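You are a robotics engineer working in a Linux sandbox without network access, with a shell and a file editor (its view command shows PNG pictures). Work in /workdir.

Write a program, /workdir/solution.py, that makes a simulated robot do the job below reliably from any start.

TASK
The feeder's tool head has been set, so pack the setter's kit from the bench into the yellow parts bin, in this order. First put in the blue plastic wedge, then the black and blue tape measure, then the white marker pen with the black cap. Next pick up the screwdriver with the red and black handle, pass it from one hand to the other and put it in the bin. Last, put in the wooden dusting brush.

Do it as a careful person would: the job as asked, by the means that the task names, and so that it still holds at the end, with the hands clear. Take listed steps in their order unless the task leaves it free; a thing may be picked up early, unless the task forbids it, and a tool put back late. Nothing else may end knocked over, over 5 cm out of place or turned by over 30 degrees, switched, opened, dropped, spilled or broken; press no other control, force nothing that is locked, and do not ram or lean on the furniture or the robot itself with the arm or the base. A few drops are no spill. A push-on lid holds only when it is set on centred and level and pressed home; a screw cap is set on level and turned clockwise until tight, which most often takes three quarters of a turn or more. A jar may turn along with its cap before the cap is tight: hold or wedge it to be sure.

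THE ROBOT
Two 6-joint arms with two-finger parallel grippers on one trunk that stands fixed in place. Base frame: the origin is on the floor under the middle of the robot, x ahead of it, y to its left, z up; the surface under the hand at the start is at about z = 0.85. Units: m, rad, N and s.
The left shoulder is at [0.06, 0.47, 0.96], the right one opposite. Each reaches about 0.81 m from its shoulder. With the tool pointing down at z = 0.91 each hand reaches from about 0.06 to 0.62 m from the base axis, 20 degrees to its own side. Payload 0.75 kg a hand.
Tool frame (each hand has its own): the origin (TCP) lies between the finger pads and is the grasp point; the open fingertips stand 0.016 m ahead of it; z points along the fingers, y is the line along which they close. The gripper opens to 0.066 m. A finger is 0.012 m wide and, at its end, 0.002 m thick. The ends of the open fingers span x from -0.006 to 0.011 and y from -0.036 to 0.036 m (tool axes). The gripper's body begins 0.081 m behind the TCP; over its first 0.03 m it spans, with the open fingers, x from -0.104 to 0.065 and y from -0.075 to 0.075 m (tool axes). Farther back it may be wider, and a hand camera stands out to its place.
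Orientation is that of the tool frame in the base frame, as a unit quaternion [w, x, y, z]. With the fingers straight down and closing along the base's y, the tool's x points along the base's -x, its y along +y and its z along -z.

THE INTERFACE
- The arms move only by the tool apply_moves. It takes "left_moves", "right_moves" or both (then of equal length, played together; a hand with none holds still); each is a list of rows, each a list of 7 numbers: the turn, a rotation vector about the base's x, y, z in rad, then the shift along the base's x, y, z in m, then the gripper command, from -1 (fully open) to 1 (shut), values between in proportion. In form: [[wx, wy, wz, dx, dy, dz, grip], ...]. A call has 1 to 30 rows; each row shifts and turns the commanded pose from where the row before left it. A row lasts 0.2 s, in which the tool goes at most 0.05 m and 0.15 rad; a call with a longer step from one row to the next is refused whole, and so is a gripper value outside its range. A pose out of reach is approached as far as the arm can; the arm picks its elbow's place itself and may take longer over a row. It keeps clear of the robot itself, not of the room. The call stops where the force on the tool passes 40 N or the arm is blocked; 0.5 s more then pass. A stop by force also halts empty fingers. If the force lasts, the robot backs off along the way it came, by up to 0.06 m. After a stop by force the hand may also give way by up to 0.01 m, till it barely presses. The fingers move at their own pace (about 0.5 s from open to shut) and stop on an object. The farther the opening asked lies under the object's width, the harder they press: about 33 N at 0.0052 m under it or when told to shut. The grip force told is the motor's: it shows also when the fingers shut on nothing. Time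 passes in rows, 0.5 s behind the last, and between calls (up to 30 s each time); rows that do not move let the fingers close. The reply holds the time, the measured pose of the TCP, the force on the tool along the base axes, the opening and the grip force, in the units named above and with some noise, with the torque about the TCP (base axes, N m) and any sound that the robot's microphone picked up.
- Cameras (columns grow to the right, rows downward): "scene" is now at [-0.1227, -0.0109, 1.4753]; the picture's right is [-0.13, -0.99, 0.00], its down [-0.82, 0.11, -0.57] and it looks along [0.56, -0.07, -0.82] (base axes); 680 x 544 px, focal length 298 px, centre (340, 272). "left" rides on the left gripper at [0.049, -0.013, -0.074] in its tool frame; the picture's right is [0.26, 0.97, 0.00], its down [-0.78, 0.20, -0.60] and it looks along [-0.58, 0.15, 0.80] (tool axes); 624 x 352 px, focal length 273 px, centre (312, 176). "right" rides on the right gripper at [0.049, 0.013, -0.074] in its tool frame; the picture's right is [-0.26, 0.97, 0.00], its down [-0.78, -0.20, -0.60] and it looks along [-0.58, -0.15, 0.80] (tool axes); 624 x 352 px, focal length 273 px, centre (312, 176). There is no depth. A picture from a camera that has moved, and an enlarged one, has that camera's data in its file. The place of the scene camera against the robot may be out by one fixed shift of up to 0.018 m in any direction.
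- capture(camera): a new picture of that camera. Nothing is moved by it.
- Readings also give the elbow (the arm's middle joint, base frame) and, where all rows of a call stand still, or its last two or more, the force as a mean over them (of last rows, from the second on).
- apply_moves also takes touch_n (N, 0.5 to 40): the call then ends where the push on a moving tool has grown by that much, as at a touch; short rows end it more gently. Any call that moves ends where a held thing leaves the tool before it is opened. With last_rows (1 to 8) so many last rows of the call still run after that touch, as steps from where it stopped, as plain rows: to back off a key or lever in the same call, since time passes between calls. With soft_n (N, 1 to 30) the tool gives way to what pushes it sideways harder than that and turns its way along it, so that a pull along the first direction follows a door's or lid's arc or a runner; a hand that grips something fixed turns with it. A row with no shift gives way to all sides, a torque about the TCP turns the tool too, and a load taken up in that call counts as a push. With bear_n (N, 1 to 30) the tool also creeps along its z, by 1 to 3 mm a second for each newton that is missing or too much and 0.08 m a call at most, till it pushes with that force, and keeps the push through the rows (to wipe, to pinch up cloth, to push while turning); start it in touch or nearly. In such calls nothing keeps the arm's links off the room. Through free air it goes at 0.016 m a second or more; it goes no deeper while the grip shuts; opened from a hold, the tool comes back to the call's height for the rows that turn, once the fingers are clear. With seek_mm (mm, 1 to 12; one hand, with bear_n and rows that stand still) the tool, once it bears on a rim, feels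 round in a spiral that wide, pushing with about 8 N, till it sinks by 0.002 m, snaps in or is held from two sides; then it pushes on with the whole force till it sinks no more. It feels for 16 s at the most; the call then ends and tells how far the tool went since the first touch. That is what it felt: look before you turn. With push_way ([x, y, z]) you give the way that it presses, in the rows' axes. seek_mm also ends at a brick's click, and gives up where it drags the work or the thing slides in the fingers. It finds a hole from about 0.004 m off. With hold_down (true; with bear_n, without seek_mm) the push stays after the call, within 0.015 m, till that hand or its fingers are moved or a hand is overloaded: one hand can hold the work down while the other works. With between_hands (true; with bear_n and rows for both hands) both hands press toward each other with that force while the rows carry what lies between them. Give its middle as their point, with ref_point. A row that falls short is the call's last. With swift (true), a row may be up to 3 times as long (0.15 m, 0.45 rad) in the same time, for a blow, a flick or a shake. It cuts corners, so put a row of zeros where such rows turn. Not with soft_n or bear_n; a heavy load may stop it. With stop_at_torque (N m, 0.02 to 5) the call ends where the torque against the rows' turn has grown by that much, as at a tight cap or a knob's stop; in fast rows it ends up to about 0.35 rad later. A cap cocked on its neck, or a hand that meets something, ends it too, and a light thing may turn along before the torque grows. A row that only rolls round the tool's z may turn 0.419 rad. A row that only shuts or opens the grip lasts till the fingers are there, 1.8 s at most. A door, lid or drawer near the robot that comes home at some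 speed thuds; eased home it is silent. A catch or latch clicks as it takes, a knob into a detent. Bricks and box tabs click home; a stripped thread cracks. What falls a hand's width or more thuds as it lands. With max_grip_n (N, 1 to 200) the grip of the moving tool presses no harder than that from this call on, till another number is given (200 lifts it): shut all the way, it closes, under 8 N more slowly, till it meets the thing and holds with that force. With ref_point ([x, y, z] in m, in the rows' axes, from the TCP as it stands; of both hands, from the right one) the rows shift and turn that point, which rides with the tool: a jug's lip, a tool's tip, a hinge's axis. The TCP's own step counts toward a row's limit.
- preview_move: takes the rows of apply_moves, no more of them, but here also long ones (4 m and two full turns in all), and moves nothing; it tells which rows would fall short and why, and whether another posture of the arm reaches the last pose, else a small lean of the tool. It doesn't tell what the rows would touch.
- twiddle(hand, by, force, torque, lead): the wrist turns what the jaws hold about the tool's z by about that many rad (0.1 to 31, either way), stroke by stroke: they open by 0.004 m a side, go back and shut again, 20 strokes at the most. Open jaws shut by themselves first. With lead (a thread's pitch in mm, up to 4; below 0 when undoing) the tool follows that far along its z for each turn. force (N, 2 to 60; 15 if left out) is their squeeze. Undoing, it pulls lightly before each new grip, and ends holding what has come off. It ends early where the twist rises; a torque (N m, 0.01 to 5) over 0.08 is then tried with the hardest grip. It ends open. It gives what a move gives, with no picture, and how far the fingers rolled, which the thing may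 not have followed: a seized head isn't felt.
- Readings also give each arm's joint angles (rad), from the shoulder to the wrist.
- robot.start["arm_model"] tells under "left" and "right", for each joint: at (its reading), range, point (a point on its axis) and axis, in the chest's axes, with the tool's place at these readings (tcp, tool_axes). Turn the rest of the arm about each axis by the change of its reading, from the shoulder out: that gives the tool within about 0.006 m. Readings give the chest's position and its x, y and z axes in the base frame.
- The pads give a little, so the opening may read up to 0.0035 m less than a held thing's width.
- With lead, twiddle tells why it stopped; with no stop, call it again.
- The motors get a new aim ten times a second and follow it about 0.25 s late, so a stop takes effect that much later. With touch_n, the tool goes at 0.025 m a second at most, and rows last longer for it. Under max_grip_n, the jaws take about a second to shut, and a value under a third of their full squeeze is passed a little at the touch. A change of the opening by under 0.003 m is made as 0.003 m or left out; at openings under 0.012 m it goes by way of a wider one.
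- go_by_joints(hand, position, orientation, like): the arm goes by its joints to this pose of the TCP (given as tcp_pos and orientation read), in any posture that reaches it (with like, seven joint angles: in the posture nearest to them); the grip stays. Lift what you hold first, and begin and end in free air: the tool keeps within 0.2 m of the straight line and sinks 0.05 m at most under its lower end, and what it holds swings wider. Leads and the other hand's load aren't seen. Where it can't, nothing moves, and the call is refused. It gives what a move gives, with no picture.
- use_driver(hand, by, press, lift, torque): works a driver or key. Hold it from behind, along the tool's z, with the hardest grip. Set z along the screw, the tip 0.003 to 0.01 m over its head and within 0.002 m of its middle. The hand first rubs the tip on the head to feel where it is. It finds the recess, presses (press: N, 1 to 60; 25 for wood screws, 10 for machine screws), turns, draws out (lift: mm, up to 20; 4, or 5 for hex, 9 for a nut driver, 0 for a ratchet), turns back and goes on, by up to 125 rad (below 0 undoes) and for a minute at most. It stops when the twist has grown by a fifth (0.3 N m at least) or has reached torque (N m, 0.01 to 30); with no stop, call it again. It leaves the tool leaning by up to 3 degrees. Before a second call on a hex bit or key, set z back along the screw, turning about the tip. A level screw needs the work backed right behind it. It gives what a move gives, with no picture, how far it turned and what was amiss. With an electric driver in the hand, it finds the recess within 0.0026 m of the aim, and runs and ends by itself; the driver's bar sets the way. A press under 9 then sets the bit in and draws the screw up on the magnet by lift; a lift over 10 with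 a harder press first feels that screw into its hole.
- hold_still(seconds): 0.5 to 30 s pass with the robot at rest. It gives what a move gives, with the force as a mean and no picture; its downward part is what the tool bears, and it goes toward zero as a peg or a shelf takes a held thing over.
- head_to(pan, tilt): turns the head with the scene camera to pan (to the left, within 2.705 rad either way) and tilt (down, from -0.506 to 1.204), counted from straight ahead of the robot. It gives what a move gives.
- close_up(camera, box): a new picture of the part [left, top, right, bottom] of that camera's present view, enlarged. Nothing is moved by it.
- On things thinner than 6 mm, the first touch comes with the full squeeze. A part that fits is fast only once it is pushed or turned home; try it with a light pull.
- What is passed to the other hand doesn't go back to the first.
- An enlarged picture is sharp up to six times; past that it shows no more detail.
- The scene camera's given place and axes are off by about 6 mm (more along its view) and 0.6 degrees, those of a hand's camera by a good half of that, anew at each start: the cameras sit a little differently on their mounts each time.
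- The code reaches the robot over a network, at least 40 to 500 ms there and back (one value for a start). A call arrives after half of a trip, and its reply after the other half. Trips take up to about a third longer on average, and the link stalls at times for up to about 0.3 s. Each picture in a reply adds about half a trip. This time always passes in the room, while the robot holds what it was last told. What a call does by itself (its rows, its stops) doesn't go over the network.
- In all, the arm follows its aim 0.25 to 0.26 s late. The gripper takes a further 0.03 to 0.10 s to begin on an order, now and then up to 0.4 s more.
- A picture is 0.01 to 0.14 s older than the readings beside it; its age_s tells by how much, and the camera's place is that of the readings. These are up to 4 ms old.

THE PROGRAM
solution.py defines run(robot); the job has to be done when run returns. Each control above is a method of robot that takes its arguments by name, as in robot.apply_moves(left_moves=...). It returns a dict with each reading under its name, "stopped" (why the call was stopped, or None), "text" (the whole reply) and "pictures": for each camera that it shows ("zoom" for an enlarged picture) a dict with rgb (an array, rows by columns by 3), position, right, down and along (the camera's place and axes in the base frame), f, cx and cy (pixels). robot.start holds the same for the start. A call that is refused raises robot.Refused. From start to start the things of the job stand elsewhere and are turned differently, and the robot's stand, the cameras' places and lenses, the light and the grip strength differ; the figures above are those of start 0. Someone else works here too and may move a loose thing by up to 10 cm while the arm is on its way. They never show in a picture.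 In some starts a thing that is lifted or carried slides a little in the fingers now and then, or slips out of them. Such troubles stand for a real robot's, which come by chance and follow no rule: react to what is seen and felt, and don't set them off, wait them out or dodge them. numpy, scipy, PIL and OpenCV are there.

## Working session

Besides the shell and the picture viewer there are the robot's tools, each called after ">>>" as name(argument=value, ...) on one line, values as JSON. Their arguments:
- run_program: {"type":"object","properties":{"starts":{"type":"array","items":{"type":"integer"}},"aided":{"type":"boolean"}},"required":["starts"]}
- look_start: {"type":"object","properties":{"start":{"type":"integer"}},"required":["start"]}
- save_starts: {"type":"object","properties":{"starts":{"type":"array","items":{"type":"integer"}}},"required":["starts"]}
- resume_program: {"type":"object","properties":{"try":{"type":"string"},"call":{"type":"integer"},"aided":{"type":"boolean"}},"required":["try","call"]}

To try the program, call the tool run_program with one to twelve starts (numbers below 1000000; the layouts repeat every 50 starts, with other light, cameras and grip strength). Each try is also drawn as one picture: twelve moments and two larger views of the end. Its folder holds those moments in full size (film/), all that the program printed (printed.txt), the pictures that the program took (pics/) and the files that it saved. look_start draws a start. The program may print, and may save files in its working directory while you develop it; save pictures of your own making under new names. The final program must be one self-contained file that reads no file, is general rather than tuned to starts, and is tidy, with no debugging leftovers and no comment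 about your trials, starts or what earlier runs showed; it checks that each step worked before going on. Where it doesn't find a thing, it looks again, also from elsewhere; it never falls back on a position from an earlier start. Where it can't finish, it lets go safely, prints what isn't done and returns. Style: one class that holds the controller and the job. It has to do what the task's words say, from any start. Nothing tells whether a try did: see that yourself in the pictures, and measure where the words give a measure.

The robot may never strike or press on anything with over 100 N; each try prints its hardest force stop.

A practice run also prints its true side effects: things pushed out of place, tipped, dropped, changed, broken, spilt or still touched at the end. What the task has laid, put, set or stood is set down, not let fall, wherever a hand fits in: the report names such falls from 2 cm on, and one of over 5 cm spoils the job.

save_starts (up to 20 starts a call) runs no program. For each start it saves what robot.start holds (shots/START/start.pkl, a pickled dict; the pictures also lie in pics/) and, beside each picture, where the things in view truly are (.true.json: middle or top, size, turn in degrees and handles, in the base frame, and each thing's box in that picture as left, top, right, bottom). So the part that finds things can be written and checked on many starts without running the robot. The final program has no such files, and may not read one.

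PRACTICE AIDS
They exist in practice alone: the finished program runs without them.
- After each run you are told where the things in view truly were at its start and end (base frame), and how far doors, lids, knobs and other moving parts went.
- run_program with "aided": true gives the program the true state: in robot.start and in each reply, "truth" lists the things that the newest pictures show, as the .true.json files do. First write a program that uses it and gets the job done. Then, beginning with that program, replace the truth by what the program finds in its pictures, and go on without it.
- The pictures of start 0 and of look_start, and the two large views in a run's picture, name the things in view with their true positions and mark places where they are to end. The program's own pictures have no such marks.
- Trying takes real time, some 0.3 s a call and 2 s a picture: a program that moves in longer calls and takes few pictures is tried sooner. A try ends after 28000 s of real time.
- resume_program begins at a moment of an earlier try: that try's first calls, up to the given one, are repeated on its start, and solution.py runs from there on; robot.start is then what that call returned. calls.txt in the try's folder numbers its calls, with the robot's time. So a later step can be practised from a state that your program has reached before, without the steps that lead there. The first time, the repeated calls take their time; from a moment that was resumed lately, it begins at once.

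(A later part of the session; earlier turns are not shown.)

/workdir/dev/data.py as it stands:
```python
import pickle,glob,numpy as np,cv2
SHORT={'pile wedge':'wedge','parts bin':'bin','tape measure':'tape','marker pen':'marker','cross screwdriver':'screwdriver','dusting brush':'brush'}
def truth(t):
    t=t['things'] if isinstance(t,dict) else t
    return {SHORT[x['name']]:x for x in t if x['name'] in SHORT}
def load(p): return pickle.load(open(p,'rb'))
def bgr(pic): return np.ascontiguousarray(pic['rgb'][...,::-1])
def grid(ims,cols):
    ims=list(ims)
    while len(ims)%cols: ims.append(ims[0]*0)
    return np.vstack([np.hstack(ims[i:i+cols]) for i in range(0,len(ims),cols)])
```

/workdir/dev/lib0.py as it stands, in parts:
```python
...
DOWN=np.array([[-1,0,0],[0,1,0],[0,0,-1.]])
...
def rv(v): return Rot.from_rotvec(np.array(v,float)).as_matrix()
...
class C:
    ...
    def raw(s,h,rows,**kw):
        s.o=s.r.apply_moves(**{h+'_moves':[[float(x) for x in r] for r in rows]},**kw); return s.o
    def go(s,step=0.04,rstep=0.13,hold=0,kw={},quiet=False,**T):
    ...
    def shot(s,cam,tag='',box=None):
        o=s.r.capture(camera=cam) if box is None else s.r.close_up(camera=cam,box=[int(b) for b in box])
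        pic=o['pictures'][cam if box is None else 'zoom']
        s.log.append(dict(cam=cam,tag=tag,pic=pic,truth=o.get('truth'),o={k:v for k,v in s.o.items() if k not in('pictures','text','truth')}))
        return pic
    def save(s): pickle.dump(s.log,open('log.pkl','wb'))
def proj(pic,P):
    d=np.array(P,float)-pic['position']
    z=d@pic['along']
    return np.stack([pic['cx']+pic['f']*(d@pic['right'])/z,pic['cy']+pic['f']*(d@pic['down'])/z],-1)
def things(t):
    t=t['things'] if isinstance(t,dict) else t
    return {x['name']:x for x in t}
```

View /workdir/tmp/a.png

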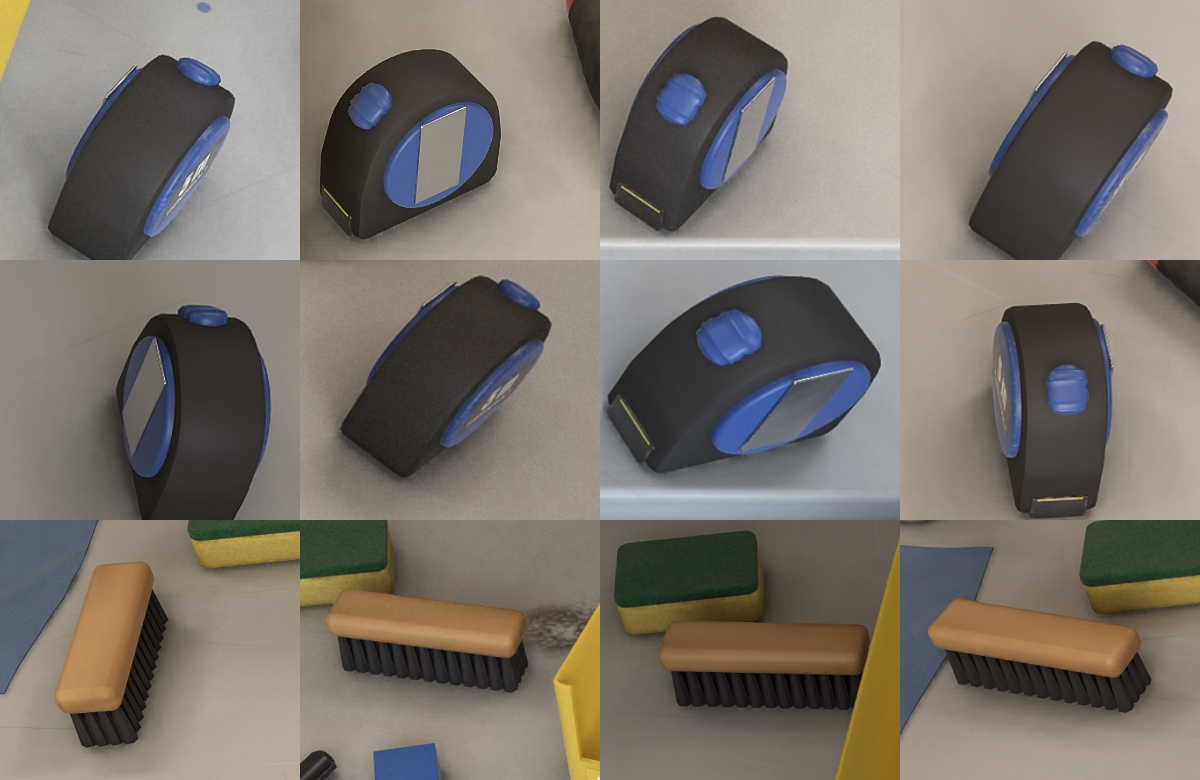

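View /workdir/tmp/b.png

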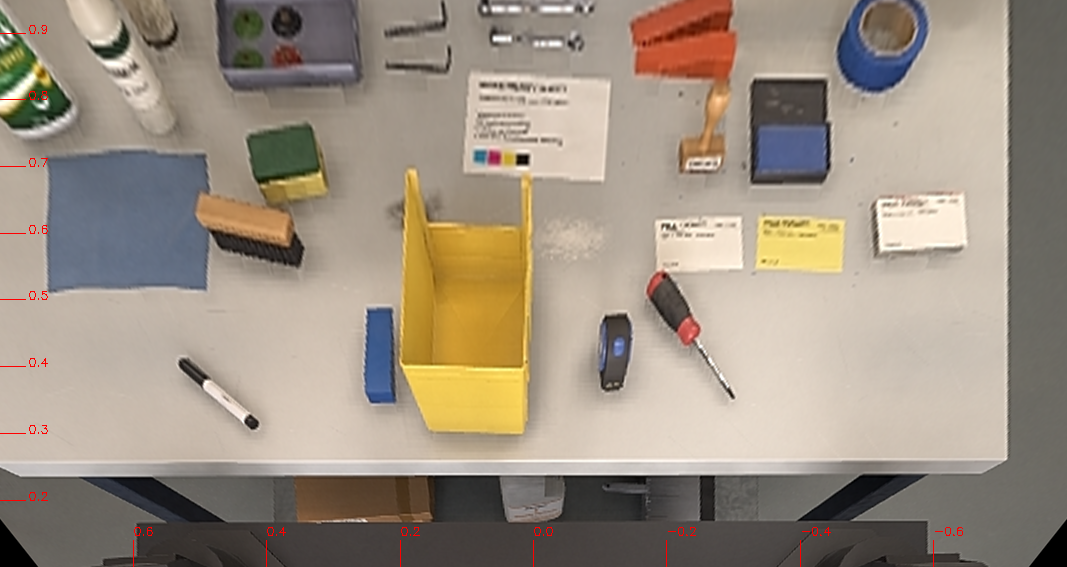

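```bash
cd /workdir && cat > dev/e4.py <<'EOF'
def run(robot):
    c=C(robot)
    c.go(left=([0.25,0.47,1.16],DOWN),right=([0.25,-0.47,1.16],DOWN),quiet=True)
    robot.head_to(pan=0,tilt=0.85)
    pic=c.shot('scene','base')
    T=things(c.log[-1]['truth'])
    B=np.array(T['parts bin']['centre'])
    h='left'
    def zoom(tag):
        u=proj(pic,B+[0,0,0.02]); w=pic['f']*0.28
        c.shot('scene',tag,[u[0]-w,u[1]-w*.8,u[0]+w,u[1]+w*.8])
        t=things(c.log[-1]['truth']); print(tag,[(k,v['centre'],v['foot_top_z'],v['tilt']) for k,v in t.items() if k==tag.split(':')[0] or 'bin' in k])
    for n,off,tz,pitch,dx,zr in (('pile wedge',0.02,0.868,0,0.0,0.91),('marker pen',0.0,0.868,0.55,-0.01,0.915),('dusting brush',0,0.895,0,0.0,0.975)):
        t=T[n]; a=np.radians(t['yaw']); P=np.array(t['centre'])+off*np.array([np.cos(a),np.sin(a),0])
        yaw=np.radians((t['yaw']+135)%180-135); R=rv([0,0,yaw])@DOWN
        if pitch: R=R@rv([0,-pitch,0])
        if 'brush' in n: R=R@rv([0,-0.15,0])
        c.go(left=([P[0],P[1],0.99],R),quiet=True)
        c.go(left=([P[0],P[1],0.93],R),quiet=True)
        c.go(left=([P[0],P[1],tz+0.015],R),step=0.02,quiet=True)
        c.go(left=([P[0],P[1],tz],R),step=0.01,hold=1); c.shot(h,n+':pre')
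        c.g[h]=1; o=c.raw(h,[[0]*6+[1]]); print('gap',o['left_finger_gap'],o['left_finger_force'],o['left_tcp_pos'])
        c.go(left=([P[0]-0.02,P[1]+0.02,1.03],R)); c.shot(h,n+':held')
        Rb=rv([0,0,-np.pi/2])@DOWN
        c.go(left=([B[0]+dx,B[1],1.04],Rb)); c.shot(h,n+':over')
        c.go(left=([B[0]+dx,B[1],0.985],Rb),step=0.02); c.shot(h,n+':over2')
        c.go(left=([B[0]+dx,B[1],zr],Rb),step=0.01,kw=dict(touch_n=8)); c.shot(h,n+':in'); zoom(n+':in')
        c.g[h]=0.0 if 'marker' in n else -0.6
        o=c.raw(h,[[0]*6+[c.g[h]]]*3); print('released',o['left_finger_gap'],[l for l in o['text'].split('\n') if ':' not in l or 'sound' in l])
        zoom(n+':out')
        c.go(left=([B[0]+dx,B[1],1.04],Rb),quiet=True); c.g[h]=-1
    c.go(left=([0.25,0.47,1.16],DOWN),quiet=True)
    c.save()
EOF
cat dev/lib0.py dev/e4.py > solution.py
```

```text
(no output)
```

>>> run_program(starts=[16], aided=true)

```text
start 16: the program ran to its end; ended at 59 s after 58 calls; force stops 2, the hardest at 40 N; side effects: parts bin was pushed out of place; brush was dropped, not set down; dusting brush was let fall 10 cm into its place; picture: runs/006_start16/film.png
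truly, at the start (base frame, m): pile wedge middle [0.507, 0.225, 0.861], turned 79.0 degrees; parts bin middle [0.374, 0.059, 0.912], turned 179.0 degrees; tape measure middle [0.436, -0.19, 0.883], turned -83.0 degrees; marker pen middle [0.375, 0.341, 0.859], turned 149.0 degrees; cross screwdriver middle [0.381, -0.413, 0.865], turned -158.0 degrees; dusting brush middle [0.59, 0.215, 0.873], turned -72.0 degrees; pile ticket middle [0.58, -0.5, 0.85], its own corners [[0.545, -0.435, 0.85], [0.539, -0.561, 0.85], [0.615, -0.565, 0.85], [0.621, -0.439, 0.851]], 100% lying open; pile ticket middle [0.58, -0.35, 0.85], its own corners [[0.54, -0.288, 0.85], [0.544, -0.415, 0.85], [0.62, -0.412, 0.851], [0.616, -0.285, 0.85]], 100% lying open
truly, at the end (base frame, m): pile wedge middle [0.297, 0.029, 0.865], turned 87.0 degrees; parts bin middle [0.294, 0.045, 0.912], turned 177.0 degrees; tape measure middle [0.436, -0.19, 0.883], turned -83.0 degrees; marker pen middle [0.29, 0.052, 0.882], turned 87.0 degrees; cross screwdriver middle [0.381, -0.413, 0.865], turned -158.0 degrees; dusting brush middle [0.45, 0.061, 0.873], turned -103.0 degrees
-1.2 -20.6] [ 1.3  2.4 -0.1] F [-0.7, -0.5, -8.0] gap 0.037 None
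14.8 left [0.374 0.059 1.04 ] err [-2.6  0.5 12.1] [-0.3 -2.1  0.2] F [-15.9, 21.4, -11.6] gap 0.037 None
16.2 left [0.374 0.059 0.985] err [ 0.4 -0.5 -4.9] [1.1 0.4 0.2] F [10.2, -15.2, 4.8] gap 0.037 None
19.6 left [0.374 0.059 0.91 ] err [-1.6  2.8 -3.2] [0.2 0.5 0.3] F [10.9, -14.8, 1.6] gap 0.037 None
pile wedge:in [('pile wedge', [0.374, 0.042, 0.899], [0.888, 0.91], 0), ('parts bin', [0.374, 0.059, 0.912], [0.85, 0.975], 0)]
released 0.053 []
pile wedge:out [('pile wedge', [0.374, 0.042, 0.865], [0.854, 0.876], 0), ('parts bin', [0.374, 0.059, 0.912], [0.85, 0.975], 0)]
28.6 left [0.375 0.341 0.868] err [0.1 0.2 1.9] [-0.3 -0.1 -0.3] F [-3.6, 7.1, 15.9] gap 0.066 None
gap 0.0403 0.1 [0.3738, 0.3373, 0.8705]
31.0 left [0.355 0.361 1.03 ] err [ -1.5  -2.1 -10.3] [ 0.1  1.3 -0.3] F [2.3, -1.4, -8.5] gap 0.0154 None
33.7 left [0.364 0.059 1.04 ] err [ 3.5 -0.1  8.3] [-0.9 -0.2  0.3] F [-11.5, 15.2, -6.9] gap 0.0154 None
35.1 left [0.364 0.059 0.985] err [  1.1   0.7 -16.8] [ 1.3  1.5 -0.2] F [15.1, -20.8, 2.8] gap 0.0154 None
37.9 left [0.364 0.059 0.915] err [-1.5  1.9  1. ] [ 0.  -0.2 -0.3] F [14.4, -17.3, 1.4] gap 0.0154 None
marker pen:in [('parts bin', [0.374, 0.059, 0.912], [0.85, 0.975], 0), ('marker pen', [0.365, 0.068, 0.907], [0.859, 0.955], 63)]
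released 0.0326 []
marker pen:out [('parts bin', [0.374, 0.059, 0.912], [0.85, 0.975], 0), ('marker pen', [0.365, 0.065, 0.882], [0.857, 0.907], 55)]
45.9 left [0.59  0.215 0.895] err [0.6 1.  5.7] [-0.1 -0.4  0.1] F [25.9, -11.3, 2.6] gap 0.0656 None
gap 0.0352 32.7 [0.5908, 0.2164, 0.901]
48.9 left [0.57  0.235 1.03 ] err [ 3.  -2.3  6.9] [-0.4 -1.6 -0.3] F [-9.9, 3.6, -2.8] gap 0.0352 None
51.1 left [0.374 0.059 1.04 ] err [1.6 2.  0.9] [-0.6 -0.   0.2] F [-16.9, 21.4, -11.4] gap 0.0352 None
52.4 left [0.374 0.059 0.985] err [ 2.3 -0.6 30.5] [-2.2 -2.2 -0.2] F [11.4, -12.5, 31.2] gap 0.0359 None
53.7 left [0.374 0.059 0.975] err [ 2.4 -0.4 34.4] [-2.1 -2.3 -0.2] F [1.3, -0.6, 1.7] gap 0.0339 stopped in row 2 (left hand): the force on the tool passed its limit at 40 N (the readings are from after the stop); the commanded pose is now the measured one
dusting brush:in [('parts bin', [0.294, 0.045, 0.912], [0.85, 0.975], 0), ('dusting brush', [0.379, 0.062, 0.998], [0.975, 1.021], 1)]
released 0.0528 []
dusting brush:out [('parts bin', [0.294, 0.045, 0.912], [0.85, 0.975], 0), ('dusting brush', [0.382, 0.056, 0.995], [0.966, 1.023], 19)]
```

```bash
cd /workdir && head -3 runs/006_start16/printed.txt | cut -c1-200; cat > tmp/v.py <<'EOF'
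import sys; sys.path.insert(0,'dev')
from data import *
L=load('runs/006_start16/log.pkl'); ims=[]
for e in L[1:]:
    t=truth(e['truth']); print(e['tag'],e['cam'],e['o']['t'],t.get('bin',{}).get('centre'))
    im=cv2.resize(bgr(e['pic']),(400,226) if e['cam']!='scene' else (282,226),interpolation=cv2.INTER_AREA)
    im=np.pad(im,((0,0),(0,400-im.shape[1]),(0,0))); cv2.putText(im,e['tag'],(3,14),0,.45,(255,0,255)); 
    if not e['tag'].endswith('over2') or 'brush' in e['tag']: ims.append(im)
cv2.imwrite('tmp/a.png',grid(ims,4))
EOF
python3 tmp/v.py
```

```text
10.2 left [0.5108 0.2446 0.868 ] err [-0.1 -0.1 -1.4] [ 0.4 -0.3 -0.2] F [2.5, -1.2, 7.4] gap 0.066 None
gap 0.037 33.2 [0.5113, 0.2445, 0.8664]
12.8 left [0.4908 0.2646 1.03  ] err [  1.8  -1.2 -20.6] [ 1.3  2.4 -0.1] F [-0.7, -0.5, -8.0] gap 0.037 None
pile wedge:pre left 10.2 [0.374, 0.059, 0.912]
pile wedge:held left 12.8 [0.374, 0.059, 0.912]
pile wedge:over left 14.8 [0.374, 0.059, 0.912]
pile wedge:over2 left 16.2 [0.374, 0.059, 0.912]
pile wedge:in left 19.6 [0.374, 0.059, 0.912]
pile wedge:in scene 19.6 [0.374, 0.059, 0.912]
pile wedge:out scene 21.2 [0.374, 0.059, 0.912]
marker pen:pre left 28.6 [0.374, 0.059, 0.912]
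marker pen:held left 31.0 [0.374, 0.059, 0.912]
marker pen:over left 33.7 [0.374, 0.059, 0.912]
marker pen:over2 left 35.1 [0.374, 0.059, 0.912]
marker pen:in left 37.9 [0.374, 0.059, 0.912]
marker pen:in scene 37.9 [0.374, 0.059, 0.912]
marker pen:out scene 39.5 [0.374, 0.059, 0.912]
dusting brush:pre left 45.9 [0.374, 0.059, 0.912]
dusting brush:held left 48.9 [0.374, 0.059, 0.912]
dusting brush:over left 51.1 [0.294, 0.045, 0.912]
dusting brush:over2 left 52.4 [0.294, 0.045, 0.912]
dusting brush:in left 53.7 [0.294, 0.045, 0.912]
dusting brush:in scene 53.7 [0.294, 0.045, 0.912]
dusting brush:out scene 55.2 [0.294, 0.045, 0.912]
```

View /workdir/tmp/a.png

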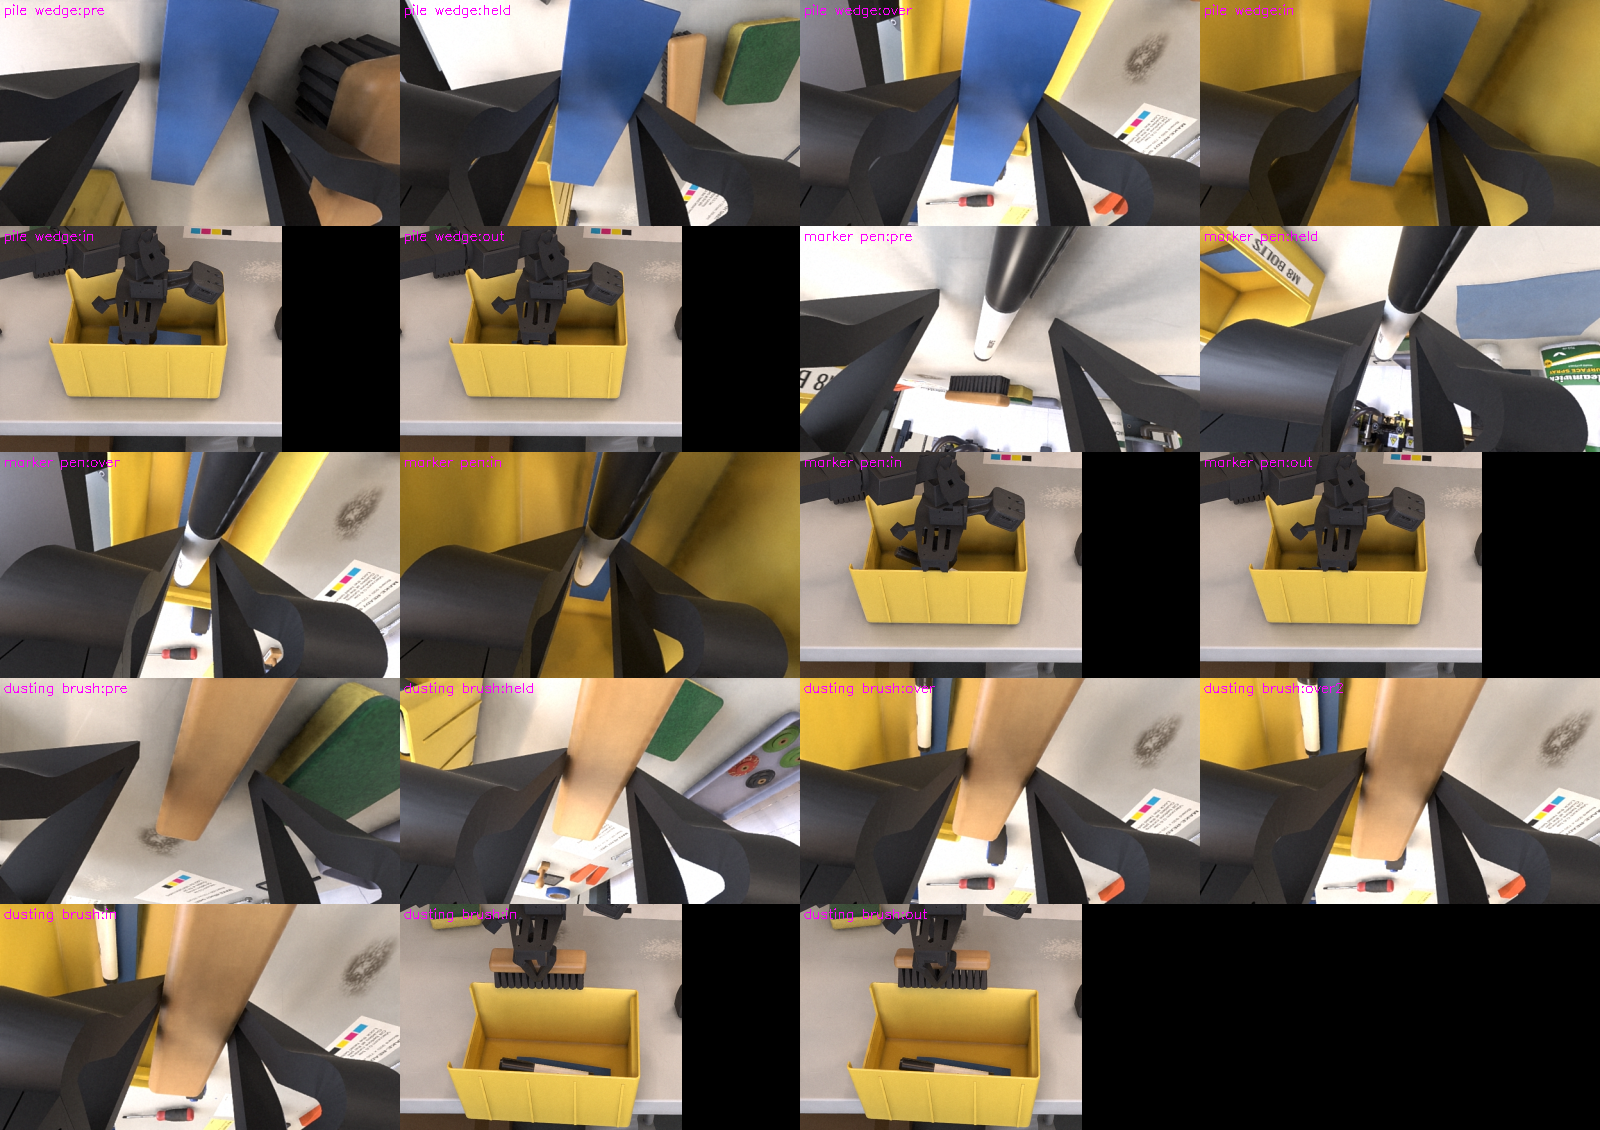

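```bash
cd /workdir && cat > tmp/v.py <<'EOF'
import sys; sys.path.insert(0,'dev')
from data import *
from lib0 import *
# colour statistics at hand-picked object points
pts={'wedge':('wedge',[0.02,0,.008]),'bin':('bin',[0,0,0]),'tapedark':('tape',[0,0,.03]),'cap':('marker',[.04,0,.005]),'barrel':('marker',[-.01,0,.005]),'red':('screwdriver',[-.008,0,.005]),'grip':('screwdriver',[-.05,0,.005]),'wood':('brush',[0,0,.02])}
ims=[]
for s,tag in ((2,'parts bin'),(8,'parts bin'),(3,'cross screwdriver'),(8,'marker pen'),(8,'pile wedge'),(10,'cross screwdriver')):
    for e in load(f'runs/005_start{s}/log.pkl'):
        if e['tag']==tag: ims.append(bgr(e['pic']) if 'bin' in tag else bgr(e['pic'])[170:374])
cv2.imwrite('tmp/a.png',np.vstack([np.hstack(ims[:2]),grid(ims[2:],2)]))
EOF
python3 tmp/v.py
```

```text
(no output)
```

View /workdir/tmp/a.png

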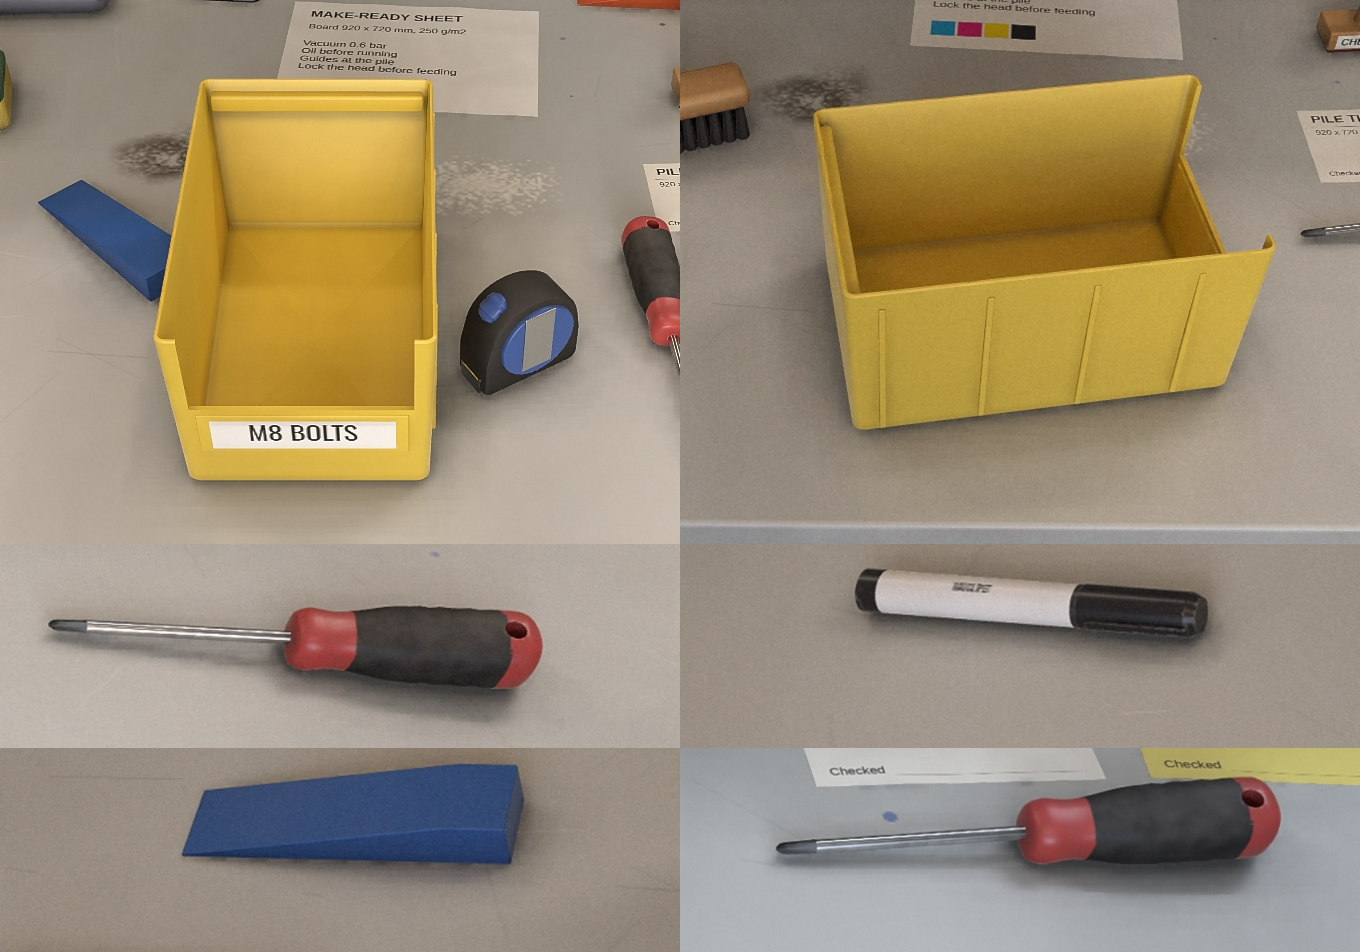

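```bash
cd /workdir && cat > dev/p1_geom.py <<'EOF'
import itertools
from types import SimpleNamespace as Record

import cv2
import numpy as np
from scipy.ndimage import map_coordinates
from scipy.spatial.transform import Rotation

# ---------------------------------------------------------------- geometry
# Poses are 4 x 4 matrices in the base frame; most helpers also take stacks of them.

BENCH = 0.85
UP = np.array([0.0, 0.0, 1.0])


def pose(shift=(0, 0, 0), turn=(0, 0, 0)):
    """The pose with this origin and this rotation vector."""
    shift, turn = np.broadcast_arrays(np.asarray(shift, float), np.asarray(turn, float))
    T = np.zeros(shift.shape[:-1] + (4, 4))
    T[..., :3, :3] = Rotation.from_rotvec(turn.reshape(-1, 3).copy()).as_matrix().reshape(shift.shape + (3,))
    T[..., :3, 3] = shift
    T[..., 3, 3] = 1
    return T


def about(axis, angle):
    """A turn about the x (0), y (1) or z (2) axis."""
    return pose(turn=np.multiply.outer(angle, np.eye(3)[axis]))


def inverse(T):
    return np.linalg.inv(T)


def apply(T, points):
    return np.asarray(points, float) @ np.swapaxes(T[..., :3, :3], -1, -2) + T[..., None, :3, 3]


def shifted(T, shift):
    """T moved along the base axes."""
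    return pose(shift) @ T


def turn_between(A, B):
    """The rotation vector, in base axes, that turns A into B."""
    return Rotation.from_matrix(B[:3, :3] @ A[:3, :3].T).as_rotvec()


def distance(A, B):
    return float(np.linalg.norm(A[:3, 3] - B[:3, 3]))


def unit(v):
    return v / np.maximum(np.linalg.norm(v, axis=-1, keepdims=True), 1e-12)


def block(xs, ys, zs):
    return np.array(list(itertools.product(xs, ys, zs)), float)


def lathe(*profile):
    """Points of a body of revolution about x, from (x, radius) pairs."""
    a = np.linspace(0, 2 * np.pi, 20, endpoint=False)
    return np.array([(x, r * np.cos(t), r * np.sin(t)) for x, r in profile for t in a])


def rounded(xs, ys, zs, r):
    """Points of a block whose edges are rounded by r."""
    core = block(*[(lo + r, hi - r) for lo, hi in (xs, ys, zs)])
    ball = unit(np.array([d for d in itertools.product((-1, 0, 1), repeat=3) if any(d)], float))
    middle = core.mean(0)
    return np.array([c + r * d for c in core for d in ball if np.all(d * (c - middle) >= 0)])
EOF
cat > dev/shapes_p.py <<'EOF'
from p1_geom import *
P0={'wedge':dict(L=.07,W=.019,H=.022,heel=.04,thin=.002),
 'marker':dict(x0=-.0675,x1=-.06,x2=.017,x3=.0675,rp=.0078,rb=.0085,rc=.009,re=.008),
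 'screwdriver':dict(x0=-.102,r0=.007,r1=.0135,xa=-.087,ra=.0158,rm=.0162,xb=-.027,rb=.011,rn=.0128,xc=.001,rc=.008,rs=.003,xt=.087,x1=.102),
 'brush':dict(L=.065,W=.018,z0=.005,z1=.023,r=.005,bl=.059,bw=.015),
 'tape':dict(x0=-.035,x1=.035,W=.0135,rd=.024,cx=0.,cz=0.,wd=.016,**{'r%d'%i:.034 for i in range(9)}),
 'bin':dict(W=.074,y0=-.1165,y1=.1165,top=.0625,lip=.0025,post=.011,r=.003,taper=0.0),
}
def make(n,p):
    p=Record(**p)
    if n=='wedge':
        return [('blue',np.array([(x,y,z-.011) for x,z in ((-p.L,0),(-p.L,p.thin),(p.heel,p.H),(p.L,p.H),(p.L,0)) for y in (-p.W,p.W)]))]
    if n=='marker':
        return [('dark',lathe((p.x2,p.rc),(p.x3-.003,p.rc),(p.x3,p.re))),('white',lathe((p.x1,p.rb),(p.x2,p.rb))),('dark',lathe((p.x0,p.rp-.001),(p.x0+.001,p.rp),(p.x1,p.rp)))]
    if n=='screwdriver':
        return [('red',lathe((p.x0,p.r0),(p.x0+.006,p.r1),(p.xa,p.ra))),('dark',lathe((p.xa,p.ra),(-.045,p.rm),(p.xb,p.rb))),('red',lathe((p.xb,p.rb),(-.008,p.rn),(p.xc,p.rc))),('steel',lathe((p.xc,p.rs),(p.xt,p.rs))),('dark',lathe((p.xt,p.rs),(p.x1-.005,p.rs),(p.x1,.001)))]
    if n=='brush':
        return [('wood',rounded((-p.L,p.L),(-p.W,p.W),(p.z0,p.z1),p.r)),('dark',block((-p.bl,p.bl),(-p.bw,p.bw),(-.023,p.z0)))]
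    if n=='tape':
        a=np.radians(np.linspace(0,180,9)); pr=[(getattr(p,'r%d'%i)*np.cos(a[i]),getattr(p,'r%d'%i)*np.sin(a[i])) for i in range(9)]+[(p.x0,-.0335),(p.x1,-.0335)]
        t=np.linspace(0,2*np.pi,12,endpoint=False)
        return [('case',np.array([(x,y,z) for x,z in pr for y in(-p.W,p.W)]+[(p.cx+p.rd*np.cos(u),y,p.cz+p.rd*np.sin(u)) for u in t for y in (-p.wd,p.wd)]))]
    if n=='bin':
        Z=(-.0625,p.top); W=p.W
        def tp(v): v=v.copy(); k=1-p.taper*(p.top-v[:,2])/.125; v[:,:2]*=k[:,None]; return v
        def wall(s): return np.vstack([block((s*W,),(p.y0+p.r,p.y1-p.r),Z),block((s*(W-p.r),),(p.y0,p.y1),Z)])
        return [('yellow',tp(v)) for v in (wall(1),wall(-1),block((-W+p.r,W-p.r),(p.y1-.003,p.y1),Z),block((-W+p.r,W-p.r),(p.y0,p.y0+.003),(Z[0],p.lip)),
           block((W-p.post,W-p.r),(p.y0,p.y0+.003),Z),block((-W+p.post,-W+p.r),(p.y0,p.y0+.003),Z),block((-W+p.r,W-p.r),(p.y0,p.y1),(Z[0],Z[0]+.004)))]
HALF={'wedge':.011,'marker':.009,'screwdriver':.0155,'brush':.023,'tape':.0335,'bin':.0625}
def true_pose(n,t): return pose([t['centre'][0],t['centre'][1],BENCH+HALF[n]],[0,0,np.radians(t['yaw'])])
EOF
cat > dev/p3_vision.py <<'EOF'
from p1_geom import *
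#---8<---


# ---------------------------------------------------------------- pictures

def make_view(picture):
    """A picture with its camera's pose and a soft mask for each colour of the kit."""
    camera = np.eye(4)
    camera[:3, :3] = Rotation.from_matrix(np.stack([picture[k] for k in ("right", "down", "along")], 1)).as_matrix()
    camera[:3, 3] = picture["position"]
    rgb = cv2.GaussianBlur(np.asarray(picture["rgb"], np.float32), (0, 0), 0.7)
    view = Record(camera=camera, f=picture["f"], centre=np.array([picture["cx"], picture["cy"]]) - 0.5,
                  rgb=rgb, hidden=np.zeros(rgb.shape[:2], np.uint8))
    view.colours = colour_masks(rgb, bench_colour(rgb))
    return view


def bench_colour(rgb):
    """The colour of the grey bench top, which serves as the picture's white."""
    pixels = rgb[::4, ::4].reshape(-1, 3) + 1
    level = pixels.mean(1)
    grey = (np.ptp(pixels, axis=1) < 0.3 * pixels.max(1)) & (level > 0.55 * np.percentile(level, 90))
    if grey.mean() < 0.02:
        return np.full(3, max(np.percentile(pixels.max(1), 90), 60.0))
    white = np.median(pixels[grey], axis=0)
    unclipped = grey & (pixels.max(1) < 250)
    if unclipped.mean() > 0.02:
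        white = white.mean() * np.median(pixels[unclipped] / level[unclipped, None], axis=0)
    return white


def colour_masks(rgb, white):
    def ramp(x, start, end):
        return np.clip((x - start) / (end - start), 0, 1)

    r, g, b = np.moveaxis((rgb + 6) / (white + 6), -1, 0).astype(np.float32)
    warm, sunny, level = np.log(r / g), np.log(g / b), np.maximum(np.maximum(r, g), b)
    lit = ramp(level, 0.15, 0.28)
    masks = {
        "blue": ramp(-warm - sunny, 0.5, 0.8) * lit,
        "yellow": ramp(sunny - warm, 0.3, 0.5) * ramp(warm, -0.15, -0.05) * lit,
        "wood": ramp(warm, 0.08, 0.17) * ramp(warm, 0.6, 0.45) * ramp(sunny, 0.12, 0.22)
        * ramp(sunny - warm, 0.45, 0.28) * lit,
        "red": ramp(warm, 0.35, 0.6) * ramp(sunny - warm, 0.0, -0.2) * lit,
    }
    plain = ramp(np.abs(warm) + np.abs(sunny), 0.5, 0.3)
    masks["dark"] = ramp(level, 0.68, 0.45) * np.maximum(plain, 1 - lit)
    masks["case"] = np.maximum(masks["dark"], masks["blue"])
    masks["white"] = ramp(level, 0.55, 0.8) * plain
    masks["steel"] = plain
    return masks


def project(view, points, camera=None):
    local = apply(inverse(view.camera if camera is None else camera), points)
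    return view.centre + view.f * local[..., :2] / np.maximum(local[..., 2:], 0.005)


def sample(image, pixels, outside=0):
    """The image's values at these (column, row) places; pixels is a grid of them."""
    return cv2.remap(image, pixels.astype(np.float32), None, cv2.INTER_LINEAR, borderValue=outside)


def paint(mask, pixels, value=1):
    """Fills the convex hull of these pixels."""
    hull = cv2.convexHull(np.round(np.clip(pixels, -8000, 8000) * 8).astype(np.int32))
    cv2.fillConvexPoly(mask, hull, value, shift=3)


def inside(polygon, pixels):
    """Which pixels lie in the convex polygon, whose corners are in OpenCV's order."""
    side = np.roll(polygon, -1, 0) - polygon
    offset = pixels[:, None] - polygon
    return np.all(side[:, 0] * offset[..., 1] - side[:, 1] * offset[..., 0] >= 0, axis=1)


def outline(view, parts, T, camera, spacing=5.0):
    """The visible outline of each part: (colour, points in the thing's frame, pixels, outward normals)."""
    hulls = []
    for colour, vertices in parts:
        pixels = project(view, apply(T, vertices), camera)
        order = cv2.convexHull(pixels.astype(np.float32), returnPoints=False)[:, 0]
        depth = np.linalg.norm(apply(T, vertices).mean(0) - camera[:3, 3])
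        hulls.append((colour, vertices[order], pixels[order], depth))
    height, width = view.hidden.shape
    for colour, corners, polygon, depth in hulls:
        if colour in ("white", "steel") or len(corners) < 3:
            continue
        side = np.roll(polygon, -1, 0) - polygon
        length = np.linalg.norm(side, axis=1)
        ends = np.cumsum(length)
        along = np.linspace(0, ends[-1], int(np.clip(ends[-1] / spacing, 12, 250)), endpoint=False)
        edge = np.searchsorted(ends, along, side="right")
        share = 1 - (ends[edge] - along) / np.maximum(length[edge], 1e-9)
        points = corners[edge] + share[:, None] * (np.roll(corners, -1, 0) - corners)[edge]
        pixels = project(view, apply(T, points), camera)
        normals = unit(side[edge, ::-1] * [1, -1])
        seen = np.all((pixels > 3) & (pixels < [width - 4, height - 4]), axis=1)
        for other_colour, _, other, other_depth in hulls:
            if other is not polygon and (other_colour == colour or other_depth < depth):
                seen &= ~inside(other, pixels + 2 * normals)
        if seen.any():
            yield colour, points[seen], pixels[seen], normals[seen]


def find_edges(view, colour, pixels, normals, reach):
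    """Looks along each normal for where the colour ends: (offset in pixels, found, open to view)."""
    half = 4
    steps = np.arange(-reach - half, reach + half + 1)
    line = pixels[:, None] + steps[:, None] * normals[:, None]
    blocked = sample(view.hidden, line, 1) > 0
    total = np.cumsum(np.pad(sample(view.colours[colour], line), ((0, 0), (1, 0))), axis=1)
    k = np.arange(half, len(steps) - half)
    drop = (total[:, k] - total[:, k - half] - total[:, k + half + 1] + total[:, k + 1]) / half
    shut = np.cumsum(np.pad(blocked, ((0, 0), (1, 0))), axis=1)
    free = shut[:, k + half + 1] == shut[:, k - half]
    best = np.argmax(drop * free * (1 - 0.4 * np.abs(steps[k]) / reach), axis=1)
    rows = np.arange(len(pixels))
    found = (drop * free)[rows, best] > 0.3
    # The edge itself lies where the picture changes fastest.
    fine = steps[k][best][:, None] + np.arange(-3, 3.1, 0.5)
    profile = sample(view.rgb, pixels[:, None] + fine[..., None] * normals[:, None])
    slope = np.einsum("nkc,nc->nk", np.diff(profile, axis=1), unit(profile[:, -1] - profile[:, 0]))
    weight = np.maximum(slope - 0.5 * slope.max(1, keepdims=True), 0) + 1e-9
    return (weight * (fine[:, :-1] + 0.25)).sum(1) / weight.sum(1), found, free[:, reach]


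def fit_outlines(scene, spread, reaches=(16, 10, 6, 4, 3)):
    """Finds the parameters that lay the models' outlines on the pictures' edges.

    scene(x) lists (view, parts, pose of the thing, pose of the camera); spread is the standard deviation
    expected of each parameter. Returns x, the share of the visible outline that matched, and x's covariance.
    """
    spread = np.asarray(spread, float)
    x, matched, information = np.zeros(len(spread)), 0.0, np.eye(len(spread))
    for reach in reaches:
        marks, visible = [], 0
        for index, (view, parts, T, camera) in enumerate(scene(x * spread)):
            for colour, points, pixels, normals in outline(view, parts, T, camera):
                offset, found, free = find_edges(view, colour, pixels, normals, reach)
                visible += (free | found).sum()
                marks.append((index, points[found], normals[found], (pixels * normals).sum(1)[found] + offset[found]))
        if sum(len(mark[1]) for mark in marks) < 8:
            return x * spread, 0.0, np.diag(spread ** 2)

        def misfit(x):
            models = scene(x * spread)
            return np.concatenate([(project(models[i][0], apply(models[i][2], points), models[i][3]) * normals).sum(1)
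                                   - edge for i, points, normals, edge in marks])

        error = misfit(x)
        jacobian = np.stack([(misfit(x + step) - error) / 1e-3 for step in 1e-3 * np.eye(len(x))], 1)
        move = np.zeros(len(x))
        for scale in (reach, reach / 2, reach / 3, reach / 4):
            weight = 1 / (1 + ((error + jacobian @ move) / max(scale, 1.0)) ** 2) ** 2 / (2.0 + reach / 4) ** 2
            information = jacobian.T @ (weight[:, None] * jacobian) + np.eye(len(x))
            move = -np.linalg.solve(information, jacobian.T @ (weight * error) + x)
        x = x + move
        matched = float((np.abs(error + jacobian @ move) < 2.5).sum() / max(visible, 1))
    return x * spread, matched, np.linalg.inv(information) * np.outer(spread, spread)
EOF
cat > dev/dbg.py <<'EOF'
from p3_vision import *
def draw(view,parts,T,camera=None,im=None,col=(255,0,255),reach=4):
    camera=view.camera if camera is None else camera
    if im is None:
        im=np.ascontiguousarray(view.rgb[...,::-1]).astype(np.uint8); im[view.hidden>0]=im[view.hidden>0]//2+np.array([0,50,0],np.uint8)
    for c,pts,px,nr in outline(view,parts,T,camera):
        for u in px: cv2.circle(im,tuple(np.round(u*4).astype(int)),4,col,-1,cv2.LINE_AA,2)
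    return im
def classes(view):
    C={'blue':(255,0,0),'yellow':(0,255,255),'wood':(0,110,200),'red':(0,0,255),'dark':(0,0,0)}
    im=np.full(view.rgb.shape,200.)
    for k,c in C.items():
        m=view.colours[k][...,None]; im=im*(1-m)+m*np.array(c)
    return im.astype(np.uint8)
EOF
cat > tmp/v.py <<'EOF'
import sys; sys.path.insert(0,'dev')
from data import *
from dbg import *
ims=[]
for s in (0,3,7,10):
    for e in load(f'runs/005_start{s}/log.pkl')[1:3]:
        ims.append(cv2.resize(classes(make_view(e['pic'])),(400,300),interpolation=cv2.INTER_AREA))
L=load('runs/004_start0/log.pkl')[5:]+load('runs/006_start16/log.pkl')[1:]
for e in [e for e in L if e['cam']!='scene'][::3]:
    ims.append(cv2.resize(classes(make_view(e['pic'])),(400,226),interpolation=cv2.INTER_AREA))
cv2.imwrite('tmp/a.png',np.vstack([grid(ims[:8],4),grid(ims[8:20],4)]))
EOF
python3 tmp/v.py
```

```text
(no output)
```

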